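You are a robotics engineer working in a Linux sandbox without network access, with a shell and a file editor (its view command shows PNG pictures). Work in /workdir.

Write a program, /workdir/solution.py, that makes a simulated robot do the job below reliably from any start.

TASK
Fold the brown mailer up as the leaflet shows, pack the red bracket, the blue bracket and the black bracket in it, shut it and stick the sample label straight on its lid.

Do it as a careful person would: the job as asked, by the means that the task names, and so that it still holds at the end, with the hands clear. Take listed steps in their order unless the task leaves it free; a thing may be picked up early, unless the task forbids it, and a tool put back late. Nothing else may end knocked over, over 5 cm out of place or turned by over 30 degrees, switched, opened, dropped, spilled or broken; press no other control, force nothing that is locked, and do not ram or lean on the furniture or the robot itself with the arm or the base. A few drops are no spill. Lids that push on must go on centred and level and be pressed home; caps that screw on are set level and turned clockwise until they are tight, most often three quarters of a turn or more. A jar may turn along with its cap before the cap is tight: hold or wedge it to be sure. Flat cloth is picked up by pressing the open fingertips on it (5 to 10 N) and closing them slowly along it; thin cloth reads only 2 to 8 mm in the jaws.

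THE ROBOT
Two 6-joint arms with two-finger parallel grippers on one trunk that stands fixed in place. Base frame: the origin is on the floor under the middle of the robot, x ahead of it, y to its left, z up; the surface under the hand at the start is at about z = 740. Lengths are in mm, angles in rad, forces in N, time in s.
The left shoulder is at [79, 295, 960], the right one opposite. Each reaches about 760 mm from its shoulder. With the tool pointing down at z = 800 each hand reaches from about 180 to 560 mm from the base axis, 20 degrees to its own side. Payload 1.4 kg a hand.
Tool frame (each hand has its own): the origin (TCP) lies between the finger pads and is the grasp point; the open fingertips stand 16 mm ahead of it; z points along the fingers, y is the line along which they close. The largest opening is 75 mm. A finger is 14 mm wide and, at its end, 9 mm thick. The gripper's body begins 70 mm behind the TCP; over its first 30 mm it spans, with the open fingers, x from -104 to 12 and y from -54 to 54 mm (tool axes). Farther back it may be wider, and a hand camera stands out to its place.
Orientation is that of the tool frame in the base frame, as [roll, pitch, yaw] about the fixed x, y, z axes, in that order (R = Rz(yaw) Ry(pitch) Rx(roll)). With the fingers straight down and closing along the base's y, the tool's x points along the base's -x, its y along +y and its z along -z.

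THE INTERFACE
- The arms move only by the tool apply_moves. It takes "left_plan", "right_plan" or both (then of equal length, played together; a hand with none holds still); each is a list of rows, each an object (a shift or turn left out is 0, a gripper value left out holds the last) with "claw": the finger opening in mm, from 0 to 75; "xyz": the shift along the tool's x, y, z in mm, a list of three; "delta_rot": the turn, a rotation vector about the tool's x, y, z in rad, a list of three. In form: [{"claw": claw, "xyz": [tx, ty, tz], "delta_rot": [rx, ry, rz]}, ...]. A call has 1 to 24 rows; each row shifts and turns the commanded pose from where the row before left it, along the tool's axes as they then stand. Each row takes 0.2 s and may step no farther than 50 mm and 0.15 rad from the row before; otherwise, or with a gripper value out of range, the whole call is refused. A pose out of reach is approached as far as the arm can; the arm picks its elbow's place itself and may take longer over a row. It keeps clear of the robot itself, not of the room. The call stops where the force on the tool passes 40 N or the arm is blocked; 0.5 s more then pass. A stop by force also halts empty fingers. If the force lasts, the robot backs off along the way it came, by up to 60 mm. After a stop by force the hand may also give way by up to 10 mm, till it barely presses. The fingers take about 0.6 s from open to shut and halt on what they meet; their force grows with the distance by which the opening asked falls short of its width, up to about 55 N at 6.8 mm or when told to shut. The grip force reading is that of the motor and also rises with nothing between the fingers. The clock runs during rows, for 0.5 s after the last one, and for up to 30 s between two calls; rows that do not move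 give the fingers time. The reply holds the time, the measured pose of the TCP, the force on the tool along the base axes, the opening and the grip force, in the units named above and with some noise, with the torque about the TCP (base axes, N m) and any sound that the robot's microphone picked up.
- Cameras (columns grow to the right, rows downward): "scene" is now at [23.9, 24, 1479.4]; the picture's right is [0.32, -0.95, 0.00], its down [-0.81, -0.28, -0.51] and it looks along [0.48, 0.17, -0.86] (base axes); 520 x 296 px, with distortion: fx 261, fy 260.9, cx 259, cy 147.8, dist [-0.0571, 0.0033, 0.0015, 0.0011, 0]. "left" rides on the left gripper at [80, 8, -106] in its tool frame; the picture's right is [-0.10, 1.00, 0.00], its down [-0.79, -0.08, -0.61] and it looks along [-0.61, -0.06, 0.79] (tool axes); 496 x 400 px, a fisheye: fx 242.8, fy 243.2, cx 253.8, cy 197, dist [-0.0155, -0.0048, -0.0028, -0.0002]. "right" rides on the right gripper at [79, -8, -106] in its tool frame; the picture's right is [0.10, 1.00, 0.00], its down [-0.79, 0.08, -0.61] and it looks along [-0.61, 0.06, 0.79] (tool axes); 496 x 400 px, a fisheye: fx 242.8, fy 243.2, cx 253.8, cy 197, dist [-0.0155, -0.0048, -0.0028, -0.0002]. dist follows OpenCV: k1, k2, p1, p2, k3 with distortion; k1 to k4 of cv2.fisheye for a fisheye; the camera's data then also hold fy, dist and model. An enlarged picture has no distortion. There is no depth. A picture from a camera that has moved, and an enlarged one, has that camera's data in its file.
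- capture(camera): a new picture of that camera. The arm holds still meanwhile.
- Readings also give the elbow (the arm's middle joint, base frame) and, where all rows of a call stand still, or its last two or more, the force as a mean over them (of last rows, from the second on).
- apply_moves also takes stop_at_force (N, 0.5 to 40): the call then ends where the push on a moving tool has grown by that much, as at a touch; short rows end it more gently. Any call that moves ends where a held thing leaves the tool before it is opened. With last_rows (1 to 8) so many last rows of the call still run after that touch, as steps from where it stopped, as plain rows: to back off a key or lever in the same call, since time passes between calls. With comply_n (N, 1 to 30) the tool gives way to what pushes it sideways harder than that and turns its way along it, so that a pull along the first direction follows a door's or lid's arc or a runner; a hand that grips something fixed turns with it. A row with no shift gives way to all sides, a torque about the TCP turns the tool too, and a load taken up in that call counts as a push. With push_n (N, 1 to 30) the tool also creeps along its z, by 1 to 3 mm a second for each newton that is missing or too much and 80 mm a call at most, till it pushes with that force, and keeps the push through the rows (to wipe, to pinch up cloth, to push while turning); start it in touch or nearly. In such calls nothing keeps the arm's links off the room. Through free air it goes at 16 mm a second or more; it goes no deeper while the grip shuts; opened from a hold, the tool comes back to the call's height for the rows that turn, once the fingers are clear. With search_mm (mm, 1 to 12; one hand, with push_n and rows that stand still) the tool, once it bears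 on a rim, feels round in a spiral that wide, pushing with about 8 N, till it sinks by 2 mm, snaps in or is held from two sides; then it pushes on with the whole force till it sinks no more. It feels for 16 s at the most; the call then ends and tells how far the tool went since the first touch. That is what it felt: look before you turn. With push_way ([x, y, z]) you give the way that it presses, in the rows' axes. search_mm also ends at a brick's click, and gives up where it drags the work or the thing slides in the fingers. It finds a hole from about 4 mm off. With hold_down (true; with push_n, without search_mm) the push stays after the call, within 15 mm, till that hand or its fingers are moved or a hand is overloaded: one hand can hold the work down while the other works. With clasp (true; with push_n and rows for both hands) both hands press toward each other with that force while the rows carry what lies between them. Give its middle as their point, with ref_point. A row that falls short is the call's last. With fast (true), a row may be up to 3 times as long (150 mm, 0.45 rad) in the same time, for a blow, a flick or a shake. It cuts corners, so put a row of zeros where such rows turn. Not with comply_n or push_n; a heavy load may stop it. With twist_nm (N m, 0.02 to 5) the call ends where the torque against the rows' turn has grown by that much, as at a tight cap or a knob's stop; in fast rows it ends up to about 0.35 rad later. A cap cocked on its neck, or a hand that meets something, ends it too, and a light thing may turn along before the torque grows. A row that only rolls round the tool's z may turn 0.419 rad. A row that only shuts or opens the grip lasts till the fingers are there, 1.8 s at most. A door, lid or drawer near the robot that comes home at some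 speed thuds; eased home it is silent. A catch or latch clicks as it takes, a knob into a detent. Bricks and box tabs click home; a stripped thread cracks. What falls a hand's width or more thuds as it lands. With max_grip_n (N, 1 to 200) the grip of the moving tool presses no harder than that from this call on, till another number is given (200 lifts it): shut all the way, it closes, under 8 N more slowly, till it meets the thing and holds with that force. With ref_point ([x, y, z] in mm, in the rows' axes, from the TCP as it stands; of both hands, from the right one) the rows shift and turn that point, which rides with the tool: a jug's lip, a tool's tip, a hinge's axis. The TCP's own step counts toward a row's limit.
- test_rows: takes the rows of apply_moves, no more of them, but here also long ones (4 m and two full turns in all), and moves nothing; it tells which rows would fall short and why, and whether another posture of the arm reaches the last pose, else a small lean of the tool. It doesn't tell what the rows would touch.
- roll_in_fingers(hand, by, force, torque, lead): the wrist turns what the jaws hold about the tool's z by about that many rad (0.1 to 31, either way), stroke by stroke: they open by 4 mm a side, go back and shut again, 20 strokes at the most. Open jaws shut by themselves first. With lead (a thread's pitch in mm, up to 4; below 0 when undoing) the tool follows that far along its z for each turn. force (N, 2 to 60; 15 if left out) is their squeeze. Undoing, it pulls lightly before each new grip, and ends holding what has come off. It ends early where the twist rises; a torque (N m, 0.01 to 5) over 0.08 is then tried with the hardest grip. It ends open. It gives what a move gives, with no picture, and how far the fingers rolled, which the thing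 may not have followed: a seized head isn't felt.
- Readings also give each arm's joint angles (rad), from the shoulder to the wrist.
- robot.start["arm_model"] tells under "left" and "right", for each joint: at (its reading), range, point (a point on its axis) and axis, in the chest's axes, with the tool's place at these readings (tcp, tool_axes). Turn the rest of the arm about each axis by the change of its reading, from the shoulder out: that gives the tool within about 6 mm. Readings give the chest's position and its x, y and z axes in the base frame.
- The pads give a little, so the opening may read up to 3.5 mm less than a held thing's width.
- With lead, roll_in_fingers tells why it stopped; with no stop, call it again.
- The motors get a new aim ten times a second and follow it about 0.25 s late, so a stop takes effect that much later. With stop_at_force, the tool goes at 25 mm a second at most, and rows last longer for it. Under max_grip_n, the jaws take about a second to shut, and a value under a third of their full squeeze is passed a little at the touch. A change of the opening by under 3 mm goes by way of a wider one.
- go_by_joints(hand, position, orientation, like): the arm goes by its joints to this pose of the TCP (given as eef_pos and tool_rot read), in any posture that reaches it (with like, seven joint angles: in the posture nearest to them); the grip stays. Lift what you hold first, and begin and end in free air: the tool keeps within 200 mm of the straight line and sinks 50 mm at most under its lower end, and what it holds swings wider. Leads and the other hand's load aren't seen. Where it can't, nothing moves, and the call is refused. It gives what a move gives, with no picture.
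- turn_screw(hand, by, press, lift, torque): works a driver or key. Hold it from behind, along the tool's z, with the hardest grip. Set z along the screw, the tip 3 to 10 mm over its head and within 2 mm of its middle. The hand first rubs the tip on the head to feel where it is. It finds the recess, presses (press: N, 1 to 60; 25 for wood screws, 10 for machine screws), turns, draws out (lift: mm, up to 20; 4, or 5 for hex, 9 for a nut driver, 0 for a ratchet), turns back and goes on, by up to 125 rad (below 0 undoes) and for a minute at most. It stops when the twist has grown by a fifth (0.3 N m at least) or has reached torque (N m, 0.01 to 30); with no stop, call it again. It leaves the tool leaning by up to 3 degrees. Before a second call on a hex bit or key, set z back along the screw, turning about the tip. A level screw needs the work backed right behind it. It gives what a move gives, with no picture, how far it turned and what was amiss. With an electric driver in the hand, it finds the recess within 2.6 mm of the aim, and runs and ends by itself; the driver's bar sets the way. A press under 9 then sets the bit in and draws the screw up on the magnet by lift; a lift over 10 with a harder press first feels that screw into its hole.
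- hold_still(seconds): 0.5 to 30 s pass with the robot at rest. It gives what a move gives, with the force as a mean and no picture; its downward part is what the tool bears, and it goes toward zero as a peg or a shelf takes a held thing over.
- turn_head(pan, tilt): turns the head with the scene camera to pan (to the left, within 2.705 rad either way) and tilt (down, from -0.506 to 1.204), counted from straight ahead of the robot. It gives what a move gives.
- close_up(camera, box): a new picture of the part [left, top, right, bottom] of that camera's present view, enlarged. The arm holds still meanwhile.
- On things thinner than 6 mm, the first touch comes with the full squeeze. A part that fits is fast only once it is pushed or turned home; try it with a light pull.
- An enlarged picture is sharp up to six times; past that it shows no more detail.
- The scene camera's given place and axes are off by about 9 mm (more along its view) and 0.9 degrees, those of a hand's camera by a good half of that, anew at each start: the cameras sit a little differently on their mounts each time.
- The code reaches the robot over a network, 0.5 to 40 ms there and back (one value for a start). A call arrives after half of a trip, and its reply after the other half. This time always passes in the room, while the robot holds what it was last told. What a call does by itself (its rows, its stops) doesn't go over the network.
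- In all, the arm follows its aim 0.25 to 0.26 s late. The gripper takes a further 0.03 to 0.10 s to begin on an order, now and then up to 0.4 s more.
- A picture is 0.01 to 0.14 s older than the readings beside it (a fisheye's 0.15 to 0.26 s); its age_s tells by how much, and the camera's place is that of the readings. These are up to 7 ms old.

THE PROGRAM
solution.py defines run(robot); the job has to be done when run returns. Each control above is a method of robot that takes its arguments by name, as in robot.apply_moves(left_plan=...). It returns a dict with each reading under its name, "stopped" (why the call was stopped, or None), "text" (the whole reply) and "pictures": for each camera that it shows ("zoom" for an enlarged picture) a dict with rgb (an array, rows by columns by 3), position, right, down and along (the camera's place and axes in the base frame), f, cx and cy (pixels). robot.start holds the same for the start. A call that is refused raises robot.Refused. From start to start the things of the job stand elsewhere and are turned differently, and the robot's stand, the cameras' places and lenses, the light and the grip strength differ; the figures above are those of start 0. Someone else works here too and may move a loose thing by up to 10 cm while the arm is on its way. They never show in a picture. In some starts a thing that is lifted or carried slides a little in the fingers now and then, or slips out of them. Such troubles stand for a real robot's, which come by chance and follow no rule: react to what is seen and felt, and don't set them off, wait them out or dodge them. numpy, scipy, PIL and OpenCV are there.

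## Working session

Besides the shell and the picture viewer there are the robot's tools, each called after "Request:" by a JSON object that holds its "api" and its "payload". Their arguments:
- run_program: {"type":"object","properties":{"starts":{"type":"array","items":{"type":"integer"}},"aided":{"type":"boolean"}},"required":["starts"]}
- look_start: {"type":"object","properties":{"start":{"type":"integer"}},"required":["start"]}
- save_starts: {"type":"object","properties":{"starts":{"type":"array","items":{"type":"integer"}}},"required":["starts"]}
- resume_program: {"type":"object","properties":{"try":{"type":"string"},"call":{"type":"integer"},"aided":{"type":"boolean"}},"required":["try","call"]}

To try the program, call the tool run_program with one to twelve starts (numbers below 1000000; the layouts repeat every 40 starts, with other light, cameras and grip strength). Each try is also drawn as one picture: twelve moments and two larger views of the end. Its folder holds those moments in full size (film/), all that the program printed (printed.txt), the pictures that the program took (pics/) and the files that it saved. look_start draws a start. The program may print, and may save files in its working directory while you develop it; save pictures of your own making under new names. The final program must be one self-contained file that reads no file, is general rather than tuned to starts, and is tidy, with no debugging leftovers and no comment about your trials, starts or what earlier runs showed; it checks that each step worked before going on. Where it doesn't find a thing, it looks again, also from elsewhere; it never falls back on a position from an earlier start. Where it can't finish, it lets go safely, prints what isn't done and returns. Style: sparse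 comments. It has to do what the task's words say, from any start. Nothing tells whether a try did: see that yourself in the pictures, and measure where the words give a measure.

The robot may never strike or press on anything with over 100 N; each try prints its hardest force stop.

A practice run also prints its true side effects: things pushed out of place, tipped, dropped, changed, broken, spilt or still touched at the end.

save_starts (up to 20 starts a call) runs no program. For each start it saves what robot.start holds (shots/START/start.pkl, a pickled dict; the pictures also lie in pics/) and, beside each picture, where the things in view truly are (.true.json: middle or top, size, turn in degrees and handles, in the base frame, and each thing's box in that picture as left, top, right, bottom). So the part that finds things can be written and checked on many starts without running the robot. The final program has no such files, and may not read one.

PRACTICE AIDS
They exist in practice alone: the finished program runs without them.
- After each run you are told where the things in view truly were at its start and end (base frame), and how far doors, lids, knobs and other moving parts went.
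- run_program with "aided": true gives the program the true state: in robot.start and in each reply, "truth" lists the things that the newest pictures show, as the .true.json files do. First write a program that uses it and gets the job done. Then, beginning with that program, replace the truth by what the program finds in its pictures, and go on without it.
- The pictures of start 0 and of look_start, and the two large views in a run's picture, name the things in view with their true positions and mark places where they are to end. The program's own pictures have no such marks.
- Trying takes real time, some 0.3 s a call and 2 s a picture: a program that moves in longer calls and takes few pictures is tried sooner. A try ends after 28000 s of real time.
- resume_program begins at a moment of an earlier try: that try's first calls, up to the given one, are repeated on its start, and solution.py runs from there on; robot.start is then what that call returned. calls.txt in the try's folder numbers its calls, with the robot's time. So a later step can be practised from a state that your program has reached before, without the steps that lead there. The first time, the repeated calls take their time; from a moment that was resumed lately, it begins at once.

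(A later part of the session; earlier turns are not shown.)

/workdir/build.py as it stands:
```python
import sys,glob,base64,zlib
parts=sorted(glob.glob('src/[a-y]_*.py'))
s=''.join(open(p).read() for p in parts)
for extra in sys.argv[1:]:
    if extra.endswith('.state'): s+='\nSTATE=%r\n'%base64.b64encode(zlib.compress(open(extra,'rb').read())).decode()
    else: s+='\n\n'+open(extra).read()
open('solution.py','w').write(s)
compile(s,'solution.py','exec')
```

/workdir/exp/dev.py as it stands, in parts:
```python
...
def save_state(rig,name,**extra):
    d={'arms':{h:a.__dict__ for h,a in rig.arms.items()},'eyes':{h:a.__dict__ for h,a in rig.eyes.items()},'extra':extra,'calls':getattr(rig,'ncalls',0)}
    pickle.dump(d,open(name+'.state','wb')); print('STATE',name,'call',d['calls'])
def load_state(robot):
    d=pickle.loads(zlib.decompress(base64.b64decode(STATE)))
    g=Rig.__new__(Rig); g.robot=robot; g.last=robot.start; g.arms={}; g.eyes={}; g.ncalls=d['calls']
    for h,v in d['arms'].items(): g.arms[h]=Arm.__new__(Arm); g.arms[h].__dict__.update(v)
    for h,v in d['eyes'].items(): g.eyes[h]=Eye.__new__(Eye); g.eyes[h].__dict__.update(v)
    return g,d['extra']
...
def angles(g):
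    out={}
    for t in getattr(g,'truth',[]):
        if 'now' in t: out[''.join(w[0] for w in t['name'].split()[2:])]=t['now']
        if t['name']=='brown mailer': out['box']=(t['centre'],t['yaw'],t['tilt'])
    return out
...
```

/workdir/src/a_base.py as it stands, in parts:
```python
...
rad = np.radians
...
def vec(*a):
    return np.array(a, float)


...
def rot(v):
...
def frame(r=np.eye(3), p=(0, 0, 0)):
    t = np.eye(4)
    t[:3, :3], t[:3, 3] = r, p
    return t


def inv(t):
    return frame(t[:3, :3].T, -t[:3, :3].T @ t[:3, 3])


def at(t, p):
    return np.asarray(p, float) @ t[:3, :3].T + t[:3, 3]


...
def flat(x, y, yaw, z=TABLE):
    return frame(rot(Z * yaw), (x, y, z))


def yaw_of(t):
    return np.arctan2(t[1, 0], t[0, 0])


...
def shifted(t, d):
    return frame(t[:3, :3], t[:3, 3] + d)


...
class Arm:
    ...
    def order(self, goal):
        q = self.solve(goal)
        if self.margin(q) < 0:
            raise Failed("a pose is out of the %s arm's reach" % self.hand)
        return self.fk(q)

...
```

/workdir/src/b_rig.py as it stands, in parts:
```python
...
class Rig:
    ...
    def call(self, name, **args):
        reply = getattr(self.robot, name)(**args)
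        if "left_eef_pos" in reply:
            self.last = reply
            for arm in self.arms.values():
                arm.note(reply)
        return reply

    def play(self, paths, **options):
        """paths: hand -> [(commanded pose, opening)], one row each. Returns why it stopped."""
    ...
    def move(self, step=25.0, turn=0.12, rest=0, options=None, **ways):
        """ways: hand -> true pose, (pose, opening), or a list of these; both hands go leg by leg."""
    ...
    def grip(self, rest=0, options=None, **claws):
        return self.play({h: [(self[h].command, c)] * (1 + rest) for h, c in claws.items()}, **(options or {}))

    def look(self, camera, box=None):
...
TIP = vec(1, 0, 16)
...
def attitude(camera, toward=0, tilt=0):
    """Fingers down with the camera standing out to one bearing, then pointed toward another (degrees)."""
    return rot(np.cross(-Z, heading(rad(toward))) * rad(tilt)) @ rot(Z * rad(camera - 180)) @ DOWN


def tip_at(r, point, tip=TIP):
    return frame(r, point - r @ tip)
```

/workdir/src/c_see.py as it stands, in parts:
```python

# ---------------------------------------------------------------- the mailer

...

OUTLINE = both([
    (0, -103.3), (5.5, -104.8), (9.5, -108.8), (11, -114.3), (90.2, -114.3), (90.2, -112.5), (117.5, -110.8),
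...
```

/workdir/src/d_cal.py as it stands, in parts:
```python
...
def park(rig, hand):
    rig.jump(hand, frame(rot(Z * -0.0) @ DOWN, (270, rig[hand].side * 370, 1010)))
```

View /workdir/tmp/lay0.png

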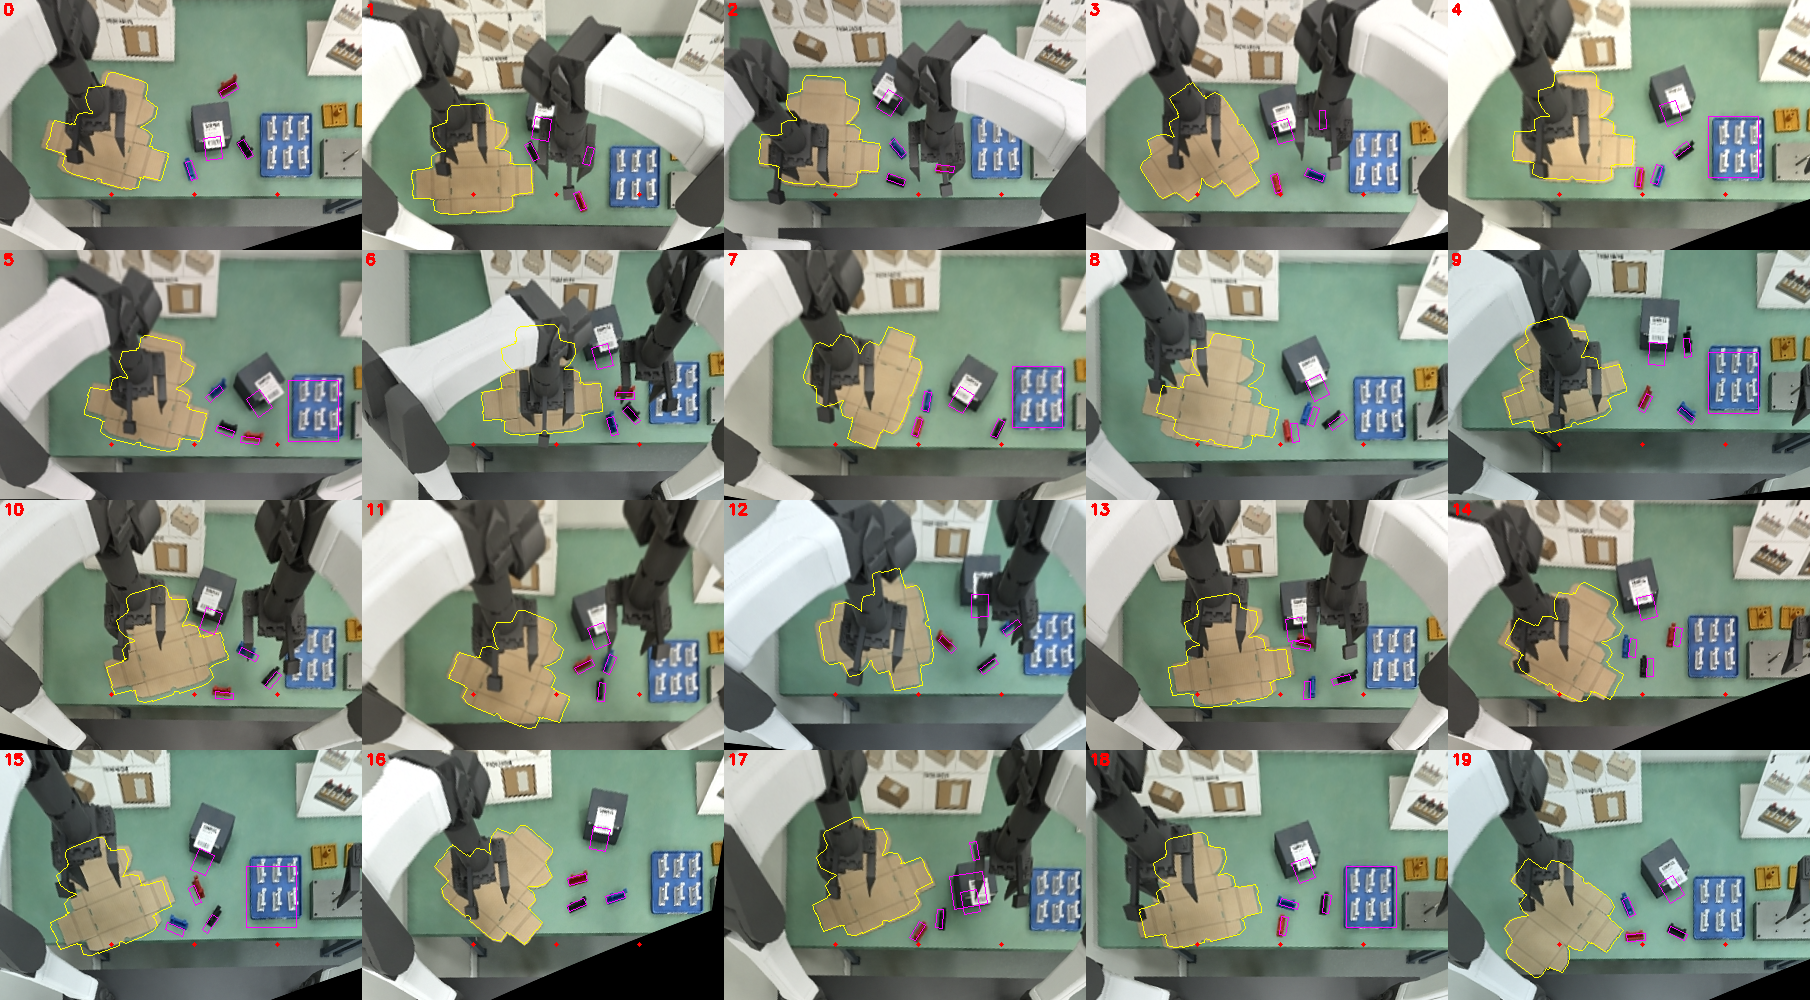

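View /workdir/tmp/lay1.png

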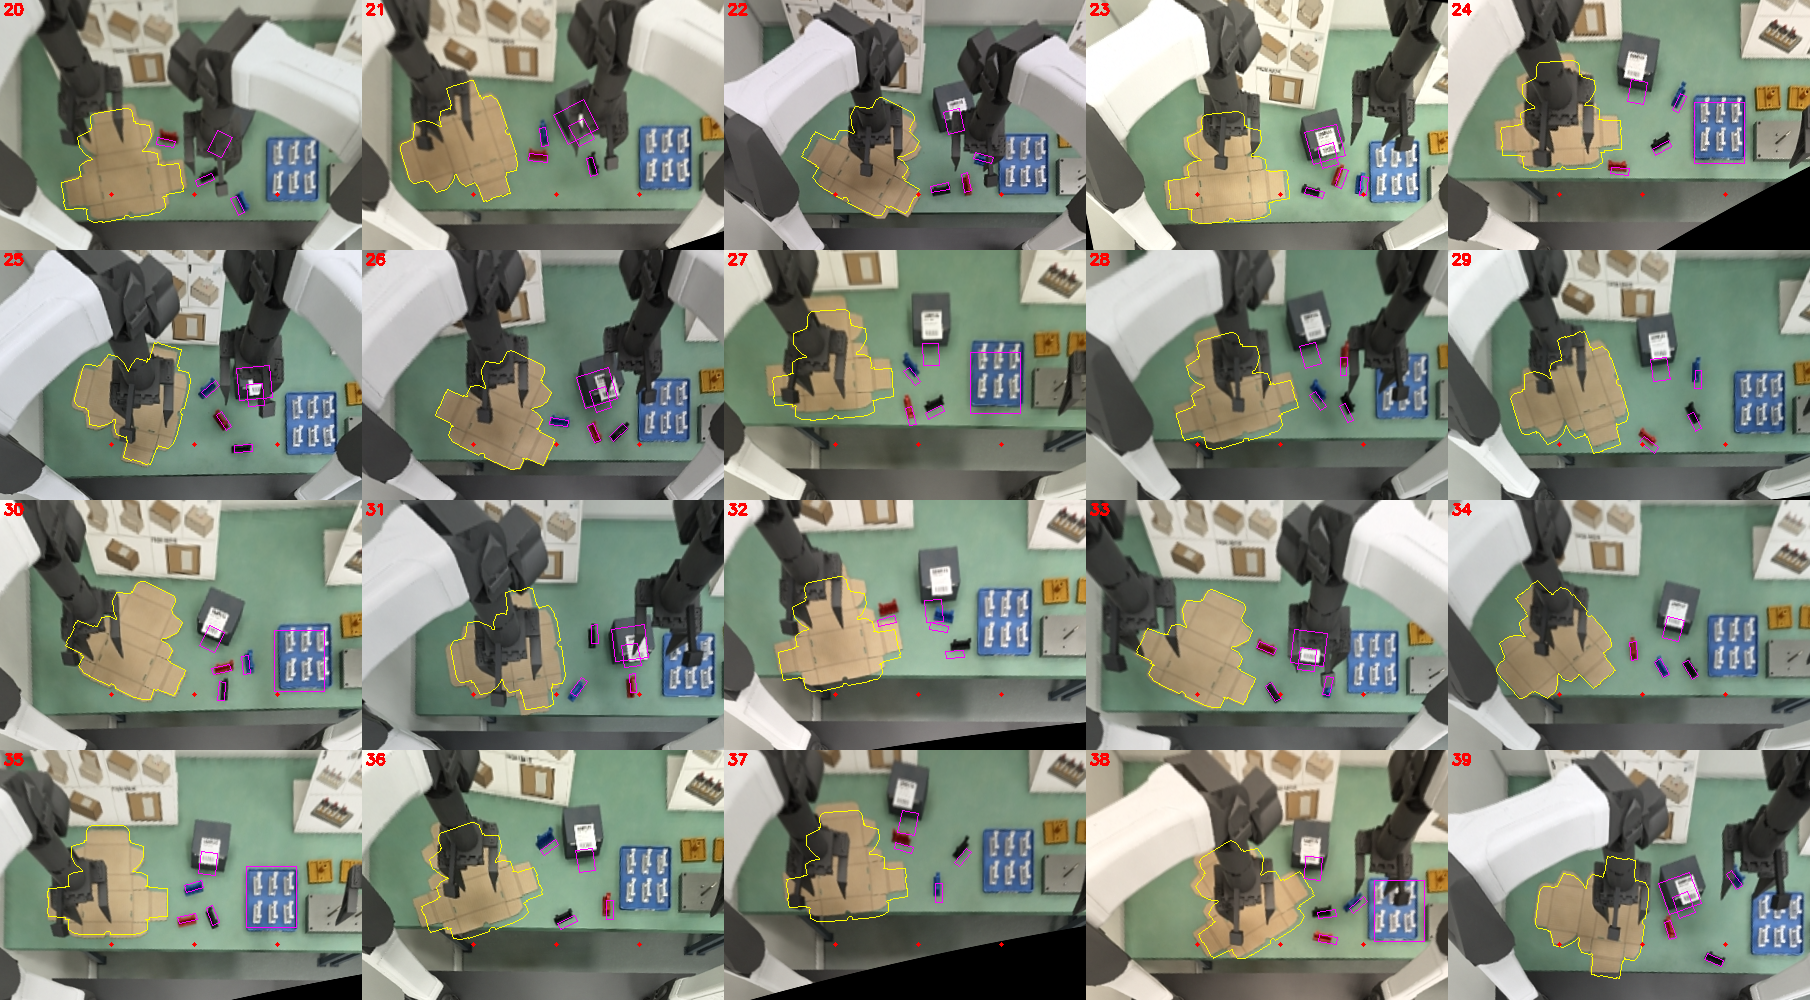

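```bash
cd /workdir; cat > exp/e14.py <<'E'
def run(robot):
    g,e=load_state(robot)
    g.move(right=shifted(g['right'].aim,150*Z)); park(g,'right')
    g.look('left'); c,y,_=angles(g)['box']; B=flat(c[0]+2,c[1]+1,rad(y+0.4))
    H=B@frame(rot(Z*np.pi),(-90.2,-84,0)); yb=np.degrees(yaw_of(B))
    R0=attitude(yb-90)
    def P(x,z): return tip_at(R0,at(H,(x,0,z)))
    t=g.last['clock']
    for c in (20,20,17.1,14,10,5,7,30):
        g.grip(left=c); print(c,g['left'].width,round(g.last['clock']-t,2),end=' | '); t=g.last['clock']
    g.move(left=[(P(-2,80),25),P(-2,25)],rest=1); g.grip(left=0,rest=1)
    for z in (25,45,75,125,200):
        g.move(step=8,left=P(-2,z),rest=2); g.look('scene'); a=angles(g); g.look('left'); a.update(angles(g)); print(z,a)
    g.move(step=8,left=P(-2,25),rest=2); g.look('scene'); a=angles(g); g.look('left'); a.update(angles(g)); print(a)
E
python3 build.py exp/dev.py runs/031_start6/s180.state exp/e14.py
```

```text
(no output)
```

Request:
{"api": "resume_program", "payload": {"try": "031_start6", "call": 130, "aided": true}}

```text
start 6: the program ran to its end; ended at 211 s after 31 calls; force stops 0; side effects: sample box left front ear is still touched; picture: runs/032_start6/film.png
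truly, at the start (base frame, mm): brown mailer middle [451.0, 53.0, 741.0], turned -86.0 degrees; red bracket middle [473.0, -246.0, 758.0], turned -1.0 degrees; brown mailer inside top [455.0, 53.0, 743.0], turned -86.0 degrees; blue bracket middle [364.0, -201.0, 758.0], turned 106.0 degrees; black bracket middle [401.0, -269.0, 758.0], turned -48.0 degrees; sample label middle [614.0, -165.0, 815.0], turned -74.0 degrees; brown mailer front wall middle [367.0, 46.0, 741.0], turned to 0.0 degrees (shut 90.0, open 0.0); brown mailer right front ear middle [376.0, -68.0, 741.0], turned to -0.0 degrees (shut 90.0, open 0.0); brown mailer right inner wall middle [466.0, -134.0, 741.0], turned to 0.0 degrees (shut 90.0, open 0.0); brown mailer left front ear middle [359.0, 161.0, 741.0], turned to -0.0 degrees (shut 90.0, open 0.0); pallet bracket middle [420.0, -373.0, 762.0], turned -93.0 degrees; brown mailer right wall top middle [463.0, -102.0, 741.0], turned to 0.0 degrees (shut 90.0, open 0.0); brown mailer right outer wall middle [461.0, -70.0, 741.0], turned to -0.0 degrees (shut 90.0, open 0.0); pallet bracket middle [420.0, -427.0, 762.0], turned -90.0 degrees; brown mailer left outer wall middle [442.0, 175.0, 741.0], turned to -0.0 degrees (shut 90.0, open 0.0); pallet bracket middle [520.0, -373.0, 762.0], turned -88.0 degrees
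truly, at the end (base frame, mm): brown mailer middle [457.0, 31.0, 742.0], turned -78.0 degrees; red bracket middle [473.0, -246.0, 758.0], turned -1.0 degrees; brown mailer inside top [461.0, 32.0, 743.0], turned -78.0 degrees; blue bracket middle [364.0, -201.0, 758.0], turned 106.0 degrees; black bracket middle [401.0, -269.0, 758.0], turned -48.0 degrees; sample label middle [614.0, -165.0, 815.0], turned -74.0 degrees; brown mailer left front ear middle [356.0, 101.0, 767.0], turned to 89.9 degrees (shut 90.0, open 0.0); brown mailer left outer wall middle [431.0, 151.0, 742.0], turned to 0.2 degrees (shut 90.0, open 0.0); brown mailer front wall middle [374.0, 13.0, 742.0], turned to -0.1 degrees (shut 90.0, open 0.0); brown mailer left wall top middle [424.0, 183.0, 742.0], turned to -0.0 degrees (shut 90.0, open 0.0); brown mailer left inner wall middle [417.0, 214.0, 742.0], turned to -0.0 degrees (shut 90.0, open 0.0); brown mailer left back ear middle [515.0, 161.0, 742.0], turned to 0.3 degrees (shut 90.0, open 0.0); brown mailer back wall middle [541.0, 50.0, 741.0], turned to 0.1 degrees (shut 90.0, open 0.0); brown mailer right front ear middle [399.0, -99.0, 742.0], turned to 0.2 degrees (shut 90.0, open 0.0); brown mailer right outer wall middle [483.0, -88.0, 742.0], turned to 0.7 degrees (shut 90.0, open 0.0); brown mailer left lid wing middle [602.0, 168.0, 742.0], turned to 0.1 degrees (shut 90.0, open 0.0)
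truly, parts that move: brown mailer front wall turns from 90 (shut) to 0 (open) degrees: 0 at the start, -2.1 to 0 on the way, -0.1 at the end; brown mailer right front ear turns from 90 (shut) to 0 (open) degrees: -0 at the start, -0 to 0.2 on the way, 0.2 at the end; brown mailer right inner wall turns from 90 (shut) to 0 (open) degrees: 0 at the start, 0 to 0 on the way, 0 at the end; brown mailer left front ear turns from 90 (shut) to 0 (open) degrees: -0 at the start, -0 to 172 on the way, 89.9 at the end; brown mailer right wall top turns from 90 (shut) to 0 (open) degrees: 0 at the start, 0 to 0 on the way, -0 at the end; brown mailer right outer wall turns from 90 (shut) to 0 (open) degrees: -0 at the start, -0 to 1.6 on the way, 0.7 at the end; brown mailer left outer wall turns from 90 (shut) to 0 (open) degrees: -0 at the start, -0 to 0.3 on the way, 0.2 at the end; brown mailer left wall top turns from 90 (shut) to 0 (open) degrees: -0 at the start, -0 to -0 on the way, -0 at the end
20 20.1 1.0 | 20 20.1 0.7 | 17.1 16.9 0.7 | 14 13.9 1.2 | 10 10.0 1.0 | 5 5.3 1.1 | 7 6.9 1.2 | 30 29.9 0.9 | 25 {'box': ([456.0, 32.0, 742.0], -78.0, 0), 'lfe': 90.0, 'low': 0.3, 'fw': 0.0, 'lwt': -0.0, 'liw': -0.0, 'lbe': 0.3, 'bw': -0.0, 'rfe': 0.2, 'row': 0.0, 'llw': 0.1}
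45 {'box': ([455.0, 33.0, 750.0], -78.0, 2), 'lfe': 88.1, 'low': 0.3, 'fw': -0.8, 'lwt': -0.0, 'liw': -0.0, 'lbe': 0.3, 'bw': 0.0, 'rfe': 0.2, 'row': 0.2, 'llw': 0.1}
75 {'box': ([455.0, 33.0, 769.0], -78.0, 8), 'lfe': 82.7, 'low': 0.3, 'fw': -1.5, 'lwt': -0.0, 'liw': -0.0, 'lbe': 0.3, 'bw': -0.1, 'rfe': 0.2, 'row': 1.2, 'llw': 0.1}
125 {'box': ([454.0, 37.0, 804.0], -78.0, 18), 'lfe': 72.9, 'low': 0.3, 'lwt': -0.0, 'fw': -1.8, 'liw': -0.0, 'lbe': 0.3, 'bw': -0.2, 'rfe': 0.2, 'row': 1.6, 'llw': 0.1}
200 {'box': ([453.0, 46.0, 858.0], -78.0, 33), 'lfe': 57.2, 'low': 0.3, 'lwt': -0.0, 'liw': -0.0, 'fw': -1.9, 'lbe': 0.3, 'bw': -0.2, 'rfe': 0.2, 'row': 1.5, 'llw': 0.1}
{'box': ([457.0, 31.0, 742.0], -78.0, 0), 'lfe': 89.9, 'low': 0.2, 'fw': -0.1, 'lwt': -0.0, 'liw': -0.0, 'lbe': 0.3, 'bw': 0.1, 'rfe': 0.2, 'row': 0.7, 'llw': 0.1}
```

```bash
cd /workdir; cat > exp/e15.py <<'E'
def run(robot):
    g,e=load_state(robot)
    g.move(right=shifted(g['right'].aim,150*Z)); park(g,'right')
    g.look('left'); c,y,_=angles(g)['box']; B=flat(c[0]+2,c[1]+1,rad(y+0.4))
    H=B@frame(rot(Z*np.pi),(-90.2,-84,0)); yb=np.degrees(yaw_of(B))
    R0=attitude(yb-90)
    def P(x,z): return tip_at(R0,at(H,(x,0,z)))
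    g.move(left=[(P(-35,80),0),P(-35,42)],rest=1)
    for x in (-10,0,10,20,30,40):
        g.move(step=2,left=P(x,42),rest=1); g.look('left'); a=angles(g); print(x,at(inv(H)@g['left'].pose,TIP),a['lfe'],a['box'])
    g.move(left=P(0,90)); g.look('left'); a=angles(g); print(a['lfe'],a['box'])
E
python3 build.py exp/dev.py runs/031_start6/s180.state exp/e15.py
```

```text
(no output)
```

Request:
{"api": "resume_program", "payload": {"try": "031_start6", "call": 130, "aided": true}}

```text
start 6: the program ran to its end; ended at 201 s after 18 calls; force stops 0; side effects: none; picture: runs/033_start6/film.png
truly, at the start (base frame, mm): brown mailer middle [451.0, 53.0, 741.0], turned -86.0 degrees; red bracket middle [473.0, -246.0, 758.0], turned -1.0 degrees; brown mailer inside top [455.0, 53.0, 743.0], turned -86.0 degrees; blue bracket middle [364.0, -201.0, 758.0], turned 106.0 degrees; black bracket middle [401.0, -269.0, 758.0], turned -48.0 degrees; sample label middle [614.0, -165.0, 815.0], turned -74.0 degrees; brown mailer front wall middle [367.0, 46.0, 741.0], turned to 0.0 degrees (shut 90.0, open 0.0); brown mailer right front ear middle [376.0, -68.0, 741.0], turned to -0.0 degrees (shut 90.0, open 0.0); brown mailer right inner wall middle [466.0, -134.0, 741.0], turned to 0.0 degrees (shut 90.0, open 0.0); brown mailer left front ear middle [359.0, 161.0, 741.0], turned to -0.0 degrees (shut 90.0, open 0.0); pallet bracket middle [420.0, -373.0, 762.0], turned -93.0 degrees; brown mailer right wall top middle [463.0, -102.0, 741.0], turned to 0.0 degrees (shut 90.0, open 0.0); brown mailer right outer wall middle [461.0, -70.0, 741.0], turned to -0.0 degrees (shut 90.0, open 0.0); pallet bracket middle [420.0, -427.0, 762.0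], turned -90.0 degrees; brown mailer left outer wall middle [442.0, 175.0, 741.0], turned to -0.0 degrees (shut 90.0, open 0.0); pallet bracket middle [520.0, -373.0, 762.0], turned -88.0 degrees
truly, at the end (base frame, mm): brown mailer middle [449.0, 45.0, 741.0], turned -83.0 degrees; red bracket middle [473.0, -246.0, 758.0], turned -1.0 degrees; brown mailer inside top [453.0, 46.0, 743.0], turned -83.0 degrees; blue bracket middle [364.0, -201.0, 758.0], turned 106.0 degrees; black bracket middle [401.0, -269.0, 758.0], turned -48.0 degrees; sample label middle [614.0, -165.0, 815.0], turned -74.0 degrees; brown mailer left front ear middle [353.0, 131.0, 765.0], turned to 72.8 degrees (shut 90.0, open 0.0); brown mailer front wall middle [364.0, 34.0, 741.0], turned to -0.0 degrees (shut 90.0, open 0.0); brown mailer left outer wall middle [433.0, 167.0, 742.0], turned to 0.1 degrees (shut 90.0, open 0.0); brown mailer left wall top middle [429.0, 199.0, 742.0], turned to -0.0 degrees (shut 90.0, open 0.0); brown mailer left inner wall middle [425.0, 231.0, 742.0], turned to -0.0 degrees (shut 90.0, open 0.0); brown mailer left back ear middle [518.0, 170.0, 742.0], turned to 0.0 degrees (shut 90.0, open 0.0); brown mailer back wall middle [534.0, 56.0, 741.0], turned to -0.0 degrees (shut 90.0, open 0.0); brown mailer right front ear middle [380.0, -79.0, 742.0], turned to 0.1 degrees (shut 90.0, open 0.0); brown mailer right outer wall middle [465.0, -76.0, 742.0], turned to 0.0 degrees (shut 90.0, open 0.0); brown mailer right wall top middle [469.0, -108.0, 742.0], turned to -0.0 degrees (shut 90.0, open 0.0)
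truly, parts that move: brown mailer front wall turns from 90 (shut) to 0 (open) degrees: 0 at the start, 0 to 0 on the way, -0 at the end; brown mailer right front ear turns from 90 (shut) to 0 (open) degrees: -0 at the start, -0 to 0.1 on the way, 0.1 at the end; brown mailer right inner wall turns from 90 (shut) to 0 (open) degrees: 0 at the start, 0 to 0 on the way, 0 at the end; brown mailer left front ear turns from 90 (shut) to 0 (open) degrees: -0 at the start, -0 to 92.8 on the way, 72.8 at the end; brown mailer right wall top turns from 90 (shut) to 0 (open) degrees: 0 at the start, 0 to 0 on the way, -0 at the end; brown mailer right outer wall turns from 90 (shut) to 0 (open) degrees: -0 at the start, -0 to -0 on the way, 0 at the end; brown mailer left outer wall turns from 90 (shut) to 0 (open) degrees: -0 at the start, -0 to 0.1 on the way, 0.1 at the end; brown mailer right back ear turns from 90 (shut) to 0 (open) degrees: 0.1 at the start, 0.1 to 0.1 on the way, 0.1 at the end
-10 [-10.11   2.13  39.62] 91.3 ([456.0, 34.0, 742.0], -78.0, 0)
0 [-1.06  1.74 40.05] 80.0 ([456.0, 34.0, 742.0], -78.0, 0)
10 [ 8.91  0.8  39.43] 69.6 ([455.0, 36.0, 742.0], -79.0, 0)
20 [18.99  0.51 39.75] 63.3 ([453.0, 38.0, 742.0], -80.0, 0)
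30 [28.95  0.61 40.47] 58.3 ([451.0, 42.0, 742.0], -81.0, 0)
40 [38.7   0.17 40.43] 53.5 ([449.0, 45.0, 742.0], -83.0, 0)
72.8 ([449.0, 45.0, 741.0], -83.0, 0)
```

```bash
cd /workdir
cat > exp/e16.py <<'E'
def run(robot):
    g,e=load_state(robot); B=e['box']; yb=np.degrees(yaw_of(B))
    R0=attitude(yb-90)
    def st(tag):
        A=g['left']; g.look('left'); a=angles(g)
        print(tag,'tip',at(A.pose,TIP),'lag',(A.aim-A.pose)[:3,3],'F',A.force,a.get('box'))
    def P(p,press,yaw=0): return tip_at(rot(Z*rad(yaw))@R0,p+Z*(3-press))
    p=at(B,(-40,0,0))
    g.move(left=[(P(p,-80),70),P(p,-10)])
    for press,d in ((8,40),(20,40),(50,40),(50,-60)):
        g.move(step=5,left=P(p,press),rest=2); st('down %d'%press)
        p=p+d*Y
        g.move(step=5,left=P(p,press),rest=2); st('moved')
    g.move(step=5,left=P(p,12),rest=2); st('12')
    g.move(step=5,turn=0.05,left=P(p,12,25),rest=2); st('turned')
    g.move(left=P(p,-50,25))
E
python3 build.py exp/dev.py runs/008_start6/cal.state exp/e16.py
```

```text
(no output)
```

Request:
{"api": "resume_program", "payload": {"try": "008_start6", "call": 60, "aided": true}}

```text
start 6: the program ran to its end; ended at 91 s after 22 calls; force stops 0; side effects: none; picture: runs/034_start6/film.png
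truly, at the start (base frame, mm): brown mailer middle [451.0, 53.0, 741.0], turned -86.0 degrees; red bracket middle [473.0, -246.0, 758.0], turned -1.0 degrees; brown mailer inside top [455.0, 53.0, 743.0], turned -86.0 degrees; blue bracket middle [364.0, -201.0, 758.0], turned 106.0 degrees; black bracket middle [401.0, -269.0, 758.0], turned -48.0 degrees; sample label middle [614.0, -165.0, 815.0], turned -74.0 degrees; brown mailer front wall middle [367.0, 46.0, 741.0], turned to 0.0 degrees (shut 90.0, open 0.0); brown mailer right front ear middle [376.0, -68.0, 741.0], turned to -0.0 degrees (shut 90.0, open 0.0); brown mailer right inner wall middle [466.0, -134.0, 741.0], turned to 0.0 degrees (shut 90.0, open 0.0); brown mailer left front ear middle [359.0, 161.0, 741.0], turned to -0.0 degrees (shut 90.0, open 0.0); pallet bracket middle [420.0, -373.0, 762.0], turned -93.0 degrees; brown mailer right wall top middle [463.0, -102.0, 741.0], turned to 0.0 degrees (shut 90.0, open 0.0); brown mailer right outer wall middle [461.0, -70.0, 741.0], turned to -0.0 degrees (shut 90.0, open 0.0); pallet bracket middle [420.0, -427.0, 762.0], turned -90.0 degrees; brown mailer left outer wall middle [442.0, 175.0, 741.0], turned to -0.0 degrees (shut 90.0, open 0.0); pallet bracket middle [520.0, -373.0, 762.0], turned -88.0 degrees
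truly, at the end (base frame, mm): brown mailer middle [452.0, 101.0, 741.0], turned -87.0 degrees; red bracket middle [473.0, -246.0, 758.0], turned -1.0 degrees; brown mailer inside top [456.0, 101.0, 743.0], turned -87.0 degrees; blue bracket middle [364.0, -201.0, 758.0], turned 106.0 degrees; black bracket middle [401.0, -269.0, 758.0], turned -48.0 degrees; sample label middle [614.0, -165.0, 815.0], turned -74.0 degrees; brown mailer left outer wall middle [446.0, 223.0, 742.0], turned to 0.0 degrees (shut 90.0, open 0.0); brown mailer left wall top middle [445.0, 256.0, 742.0], turned to 0.1 degrees (shut 90.0, open 0.0); brown mailer left front ear middle [363.0, 212.0, 742.0], turned to 0.2 degrees (shut 90.0, open 0.0); brown mailer left back ear middle [531.0, 219.0, 742.0], turned to 0.2 degrees (shut 90.0, open 0.0); brown mailer front wall middle [367.0, 97.0, 742.0], turned to 0.0 degrees (shut 90.0, open 0.0); brown mailer back wall middle [537.0, 105.0, 741.0], turned to 0.0 degrees (shut 90.0, open 0.0); brown mailer left inner wall middle [444.0, 287.0, 742.0], turned to 0.0 degrees (shut 90.0, open 0.0); brown mailer left lid wing middle [617.0, 211.0, 742.0], turned to 0.2 degrees (shut 90.0, open 0.0); brown mailer lid middle [621.0, 108.0, 742.0], turned to 0.0 degrees (shut 90.0, open 0.0); brown mailer right outer wall middle [457.0, -22.0, 742.0], turned to 0.0 degrees (shut 90.0, open 0.0)
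truly, parts that move: brown mailer front wall turns from 90 (shut) to 0 (open) degrees: 0 at the start, 0 to 0 on the way, 0 at the end; brown mailer right front ear turns from 90 (shut) to 0 (open) degrees: -0 at the start, -0 to -0 on the way, -0 at the end; brown mailer right inner wall turns from 90 (shut) to 0 (open) degrees: 0 at the start, 0 to 0 on the way, 0 at the end; brown mailer left front ear turns from 90 (shut) to 0 (open) degrees: -0 at the start, -0 to 0.3 on the way, 0.2 at the end; brown mailer right wall top turns from 90 (shut) to 0 (open) degrees: 0 at the start, 0 to 0 on the way, 0 at the end; brown mailer right outer wall turns from 90 (shut) to 0 (open) degrees: -0 at the start, -0.1 to -0 on the way, 0 at the end; brown mailer left outer wall turns from 90 (shut) to 0 (open) degrees: -0 at the start, -0 to 0.2 on the way, 0 at the end; brown mailer left inner wall turns from 90 (shut) to 0 (open) degrees: 0 at the start, 0 to 0 on the way, 0 at the end
down 8 tip [451.65  94.93 742.95] lag [-1.51 -0.96 -7.92] F [0.5 0.8 2.9] ([451.0, 53.0, 741.0], -86.0, 0)
moved tip [454.36 124.55 743.69] lag [-4.1   9.1  -8.67] F [ 3.1 -2.7  2.2] ([449.0, 71.0, 741.0], -88.0, 0)
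down 20 tip [454.64 124.45 743.16] lag [ -4.3    9.1  -20.16] F [ 2.9 -2.1  7.6] ([449.0, 71.0, 741.0], -88.0, 0)
moved tip [458.96 153.73 745.26] lag [ -8.28  19.28 -22.28] F [ 3.1 -3.7  7.3] ([449.0, 94.0, 741.0], -89.0, 0)
down 50 tip [458.94 153.83 743.17] lag [ -8.32  19.21 -50.13] F [-4.7 -3.1 18.4] ([449.0, 94.0, 742.0], -89.0, 0)
moved tip [462.11 165.25 746.51] lag [-11.54  46.46 -53.36] F [-1.2 -8.3 20.7] ([452.0, 103.0, 742.0], -89.0, 0)
down 50 tip [462.11 165.25 746.51] lag [-11.54  46.46 -53.36] F [-0.3 -7.6 19.1] ([452.0, 103.0, 742.0], -89.0, 0)
moved tip [460.25 157.94 741.23] lag [ -9.74  -4.14 -48.25] F [-2.5  3.2 17.9] ([452.0, 103.0, 741.0], -89.0, 0)
12 tip [460.17 158.3  743.37] lag [ -9.66  -4.43 -12.35] F [6.6 0.2 4.3] ([452.0, 103.0, 741.0], -89.0, 0)
turned tip [462.88 158.91 743.23] lag [-12.16  -4.76 -12.23] F [-5.9  1.6  5.9] ([452.0, 101.0, 741.0], -88.0, 0)
```

```bash
cd /workdir
cat > src/c_box.py <<'E'


# ---------------------------------------------------------------- the mailer

CARD = 3.0
MID = CARD / 2
WALL_X, WALL_Y, EAR_X, WING_X = 93.4, 56.6, 90.2, 82.6
TOP_X, INNER_X, END_X = 151.4, 158.2, 213.8
LID_Y, TUCK_Y, END_Y = 114.5, 224.6, 277.0
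SIDES = {"left": -1, "right": 1}


def both(half):
    return np.array(half + [(-x, y) for x, y in half[::-1] if x], float)


class Panel:
    """One stiff piece of the blank. Its frame sits on its crease, with x pointing across it and z inward."""

    def __init__(self, parent, origin, bearing, outline):
        self.parent = parent
        self.seat = flat(*origin, rad(bearing), MID)
        outline = np.array(outline, float)
        area = np.sum(outline[:, 0] * np.roll(outline[:, 1], -1) - outline[:, 1] * np.roll(outline[:, 0], -1))
        outline = outline if area > 0 else outline[::-1]
        self.outline = at(inv(self.seat), np.c_[outline, np.full(len(outline), MID)])
        self.length = self.outline[:, 0].max()


def cut_panels():
    notch = [(0, -103.3), (5.5, -104.8), (9.5, -108.8), (11, -114.3)]
    ear = vec((90.2, 60), (138, 60), (142, 64), (142, 96.8), (117.5, 110.8), (90.2, 112.5))
    wing = vec((82.6, 117.7), (92.3, 119.2), (102.6, 125.6), (114.7, 138.7), (130.8, 164.3), (130.8, 201.2),
               (82.6, 217.6))
    tuck = [(77.1, TUCK_Y), (77.1, 253), (76.1, 260.7), (72.2, 268.4), (64.7, 274.5), (54.5, END_Y)]
    inner = [(53.9, INNER_X), (50.8, END_X), (41, END_X), (39.5, 216.5), (20, 216.5), (18.5, END_X)]
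    panels = {
        "base": Panel(None, (0, 0), 0, both([(WALL_X, -WALL_Y), (WALL_X, WALL_Y)])),
        "front": Panel("base", (0, -WALL_Y), -90, both(notch + [(EAR_X, -114.3), (EAR_X, -WALL_Y)])),
        "back": Panel("base", (0, WALL_Y), 90, both([(EAR_X, WALL_Y), (EAR_X, LID_Y)])),
        "lid": Panel("back", (0, LID_Y), 90, both([(WING_X, LID_Y), (WING_X, TUCK_Y)])),
        "tuck": Panel("lid", (0, TUCK_Y), 90, both(tuck))}
    for side, s in SIDES.items():
        bearing = 90 - 90 * s
        for name, parent, x, half in (("outer", "base", WALL_X, [(58.2, WALL_X), (58.2, TOP_X)]),
                                      ("top", side + " outer", TOP_X, [(53.9, TOP_X), (53.9, INNER_X)]),
                                      ("inner", side + " top", INNER_X, inner)):
            panels[side + " " + name] = Panel(parent, (s * x, 0), bearing, both(half)[:, ::-1] * (s, 1))
        panels[side + " front ear"] = Panel("front", (s * EAR_X, -80), bearing, ear * (s, -1))
        panels[side + " back ear"] = Panel("back", (s * EAR_X, 80), bearing, ear * (s, 1))
        panels[side + " wing"] = Panel("lid", (s * WING_X, 182), bearing, wing * (s, 1))
    return panels


PANELS = cut_panels()


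def folded(degrees):
    return frame(rot(-Y * rad(degrees)))


class Box:
    """Where the mailer's base lies and how far each crease is folded, in degrees."""

    def __init__(self, pose, angles=None):
        self.pose = pose
        self.angles = dict(dict.fromkeys(list(PANELS)[1:], 0.0), **(angles or {}))

    def crease(self, name):
        """The panel's frame as it would be with its crease flat."""
        panel = PANELS[name]
        if panel.parent is None:
            return self.pose @ panel.seat
        return self.frame(panel.parent) @ inv(PANELS[panel.parent].seat) @ panel.seat

    def frame(self, name):
        return self.crease(name) @ folded(self.angles.get(name, 0))

    def bent(self, angles):
        return Box(self.pose, dict(self.angles, **angles))

    def moved(self, pose):
        return Box(pose, self.angles)
E
python3 - <<'E'
s=open('/workdir/src/c_see.py').read()
a=s.index('# ---------------------------------------------------------------- the mailer'); b=s.index('OUTLINE = both')
open('/workdir/src/d_see.py','w').write(s[:a]+s[b:])
import os; os.remove('/workdir/src/c_see.py'); os.rename('/workdir/src/d_cal.py','/workdir/src/e_cal.py')
E
cat >> exp/dev.py <<'E'
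NAMES={'front wall':'front','back wall':'back','lid':'lid','tuck':'tuck','tuck flap':'tuck','lid tuck':'tuck'}
for _s in SIDES: NAMES.update({_s+' outer wall':_s+' outer',_s+' wall top':_s+' top',_s+' inner wall':_s+' inner',_s+' front ear':_s+' front ear',_s+' back ear':_s+' back ear',_s+' lid wing':_s+' wing'})
def truth_box(g,box,cams=('scene',),off=None):
    """box updated from the truth of fresh pictures"""
    ang=dict(box.angles); pose=box.pose; tilt=0
    for c in cams:
        g.look(c); piv={}
        for t in g.truth:
            n=t['name'].replace('brown mailer ','')
            if 'now' in t and n in NAMES: ang[NAMES[n]]=t['now']; piv[NAMES[n]]=t
            elif 'now' in t and 'mailer' in t['name']: print('??',n)
            if t['name']=='brown mailer':
                o=getattr(g,'off',vec(2,1,0.4)) if off is None else off
                pose=flat(t['centre'][0]+o[0],t['centre'][1]+o[1],rad(t['yaw']+o[2])); tilt=t['tilt']; z=t['centre'][2]
    b=Box(pose,ang); b.tilt=tilt
    return b
def brief(b):
    sh=lambda n:''.join(w[0] for w in n.split()) if ' ' in n else n
    return '(%.0f %.0f %.0f t%d) '%(*b.pose[:2,3],np.degrees(yaw_of(b.pose)),getattr(b,'tilt',0))+' '.join('%s=%.0f'%(sh(k),v) for k,v in b.angles.items() if abs(v)>1.5)
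E
cat > exp/e17.py <<'E'
def run(robot):
    g,e=load_state(robot); box=Box(e['box']); A=g['left']
    name='front'; L=57.7
    def st(tag):
        nonlocal box
        T=inv(H)@A.pose
        print(tag,'A',at(T,(1,sgn*A.width/2,16))[::2],'B',at(T,(1,-sgn*A.width/2,16))[::2],A.width,g.last['left_grip_force'],A.force[2],end=' ')
        box=truth_box(g,box,['left']); print(brief(box), 'hinge %.1f'%at(inv(H),box.crease(name)[:3,3])[0])
    def go(way): return g.play({'left':[(A.order(p),c) for p,c in way]})
    for stage in range(3):
        H=box.crease(name)@frame(p=(0,-30,0)); out=np.degrees(yaw_of(H))
        R0=attitude(out-90); sgn=-np.sign((H[:3,:3].T@R0[:,1])[0])
        def P(psi,press,w,D): return tip_at(rot(H[:3,1]*-rad(psi))@R0,at(H,(-D,0,MID-press)),vec(1,sgn*(w/2+9),16))
        phi0=box.angles[name]
        edge=lambda p,D: vec(D+L*np.cos(p)+1.5*np.sin(p),L*np.sin(p)-1.5*np.cos(p)-1.5)
        D=[15,21,22][stage]; press=30
        e0=edge(rad(phi0),D); w0=e0[0]-9; s=max(e0[1],0); wo=min(75,w0+9); lean=-2 if stage==0 else 1
        Do=D+(wo-w0)/2
        g.move(left=[(P(lean,-80,wo,Do),wo),P(lean,-10,wo,Do)]); g.move(step=4,left=P(lean,press,wo,Do),rest=1); st('down')
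        claw=w0-3; g.grip(left=claw,rest=1); st('shut')
        if stage==0:
            go([(P(psi,press+psi/4,w0,D),claw) for psi in [*np.arange(0,21,2),20]]); st('rolled')
            go([(P(psi,press+psi/4,w0,D),claw) for psi in [22,24,24]]); st('rolled')
        else:
            for top in (8,16,24,30):
                way=[(P(psi,press+psi/4,claw+1,D),claw) for psi in np.arange(top-6,top+1,2)]
                go(way+way[-1:]); st('roll %d'%top)
                claw=A.width-4.5; go([(P(top,press+top/4,claw+1,D),claw)]*2); st('step')
            for k in range(3):
                claw=max(A.width-12,4); go([(P(top,press+top/4,claw+1,D),claw)]*2); st('step')
        g.call('hold_still',seconds=3)
        g.grip(left=75,rest=2); g.move(left=shifted(A.aim,110*Z)); st('free')
        save_state(g,'a%d'%stage,box=box.pose,angles=box.angles)
        if box.angles[name]>40: break
E
python3 build.py exp/dev.py runs/008_start6/cal.state exp/e17.py
```

```text
(no output)
```

Request:
{"api": "resume_program", "payload": {"try": "008_start6", "call": 60, "aided": true}}

```text
start 6: the program crashed; ended at 79 s after 11 calls; force stops 0; side effects: sample box is still touched; picture: runs/035_start6/film.png
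truly, at the start (base frame, mm): brown mailer middle [451.0, 53.0, 741.0], turned -86.0 degrees; red bracket middle [473.0, -246.0, 758.0], turned -1.0 degrees; brown mailer inside top [455.0, 53.0, 743.0], turned -86.0 degrees; blue bracket middle [364.0, -201.0, 758.0], turned 106.0 degrees; black bracket middle [401.0, -269.0, 758.0], turned -48.0 degrees; sample label middle [614.0, -165.0, 815.0], turned -74.0 degrees; brown mailer front wall middle [367.0, 46.0, 741.0], turned to 0.0 degrees (shut 90.0, open 0.0); brown mailer right front ear middle [376.0, -68.0, 741.0], turned to -0.0 degrees (shut 90.0, open 0.0); brown mailer right inner wall middle [466.0, -134.0, 741.0], turned to 0.0 degrees (shut 90.0, open 0.0); brown mailer left front ear middle [359.0, 161.0, 741.0], turned to -0.0 degrees (shut 90.0, open 0.0); pallet bracket middle [420.0, -373.0, 762.0], turned -93.0 degrees; brown mailer right wall top middle [463.0, -102.0, 741.0], turned to 0.0 degrees (shut 90.0, open 0.0); brown mailer right outer wall middle [461.0, -70.0, 741.0], turned to -0.0 degrees (shut 90.0, open 0.0); pallet bracket middle [420.0, -427.0, 762.0], turned -90.0 degrees; brown mailer left outer wall middle [442.0, 175.0, 741.0], turned to -0.0 degrees (shut 90.0, open 0.0); pallet bracket middle [520.0, -373.0, 762.0], turned -88.0 degrees
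truly, at the end (base frame, mm): brown mailer middle [453.0, 52.0, 741.0], turned -86.0 degrees; red bracket middle [473.0, -246.0, 758.0], turned -1.0 degrees; brown mailer inside top [457.0, 53.0, 743.0], turned -86.0 degrees; blue bracket middle [364.0, -201.0, 758.0], turned 106.0 degrees; black bracket middle [401.0, -269.0, 758.0], turned -48.0 degrees; sample label middle [614.0, -165.0, 815.0], turned -74.0 degrees; brown mailer front wall middle [368.0, 46.0, 742.0], turned to 0.2 degrees (shut 90.0, open 0.0); brown mailer left front ear middle [361.0, 161.0, 742.0], turned to 0.0 degrees (shut 90.0, open 0.0); brown mailer left outer wall middle [444.0, 175.0, 742.0], turned to 0.2 degrees (shut 90.0, open 0.0); brown mailer right front ear middle [378.0, -68.0, 742.0], turned to 0.1 degrees (shut 90.0, open 0.0); brown mailer left wall top middle [442.0, 207.0, 742.0], turned to -0.0 degrees (shut 90.0, open 0.0); brown mailer back wall middle [539.0, 59.0, 742.0], turned to 0.0 degrees (shut 90.0, open 0.0); brown mailer right outer wall middle [462.0, -70.0, 742.0], turned to 0.0 degrees (shut 90.0, open 0.0); brown mailer left inner wall middle [440.0, 239.0, 742.0], turned to -0.0 degrees (shut 90.0, open 0.0); brown mailer left back ear middle [529.0, 173.0, 742.0], turned to 0.0 degrees (shut 90.0, open 0.0); brown mailer right wall top middle [465.0, -102.0, 742.0], turned to -0.0 degrees (shut 90.0, open 0.0)
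truly, parts that move: brown mailer front wall turns from 90 (shut) to 0 (open) degrees: 0 at the start, 0 to 0.3 on the way, 0.2 at the end; brown mailer right front ear turns from 90 (shut) to 0 (open) degrees: -0 at the start, -0 to 0.1 on the way, 0.1 at the end; brown mailer right inner wall turns from 90 (shut) to 0 (open) degrees: 0 at the start, 0 to 0 on the way, 0 at the end; brown mailer left front ear turns from 90 (shut) to 0 (open) degrees: -0 at the start, -0 to -0 on the way, 0 at the end; brown mailer right wall top turns from 90 (shut) to 0 (open) degrees: 0 at the start, 0 to 0 on the way, -0 at the end; brown mailer right outer wall turns from 90 (shut) to 0 (open) degrees: -0 at the start, -0 to -0 on the way, 0 at the end; brown mailer left outer wall turns from 90 (shut) to 0 (open) degrees: -0 at the start, -0 to 0.2 on the way, 0.2 at the end; brown mailer left inner wall turns from 90 (shut) to 0 (open) degrees: 0 at the start, 0 to 0 on the way, -0 at the end
down A [-13.7    0.75] B [61.45 -2.15] 75.2 0.0 15.5 (453 54 -86 t0)  hinge 0.1
shut A [-6.81  0.65] B [54.63 -1.95] 61.5 3.4 14.0 (455 53 -86 t0)  hinge -1.8
rolled A [-6.73  2.2 ] B [50.68 22.21] 60.8 0.1 10.8 (455 53 -86 t0)  hinge -1.8
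rolled A [-6.63  2.32] B [49.24 26.28] 60.8 0.0 11.1 (455 53 -86 t0)  hinge -1.8
Traceback (most recent call last):
  File "solution.py", line 809, in run
    g.grip(left=75,rest=2); g.move(left=shifted(A.aim,110*Z)); st('free')
                            ~~~~~~^^^^^^^^^^^^^^^^^^^^^^^^^^^
  File "solution.py", line 305, in move
    paths[hand] += [(self[hand].order(blend(a, b, s)), ca + s * (cb - ca))
                     ~~~~~~~~~~~~~~~~^^^^^^^^^^^^^^^^
  File "solution.py", line 179, in order
    raise Failed("a pose is out of the %s arm's reach" % self.hand)
<run_path>.Failed: a pose is out of the left arm's reach
```

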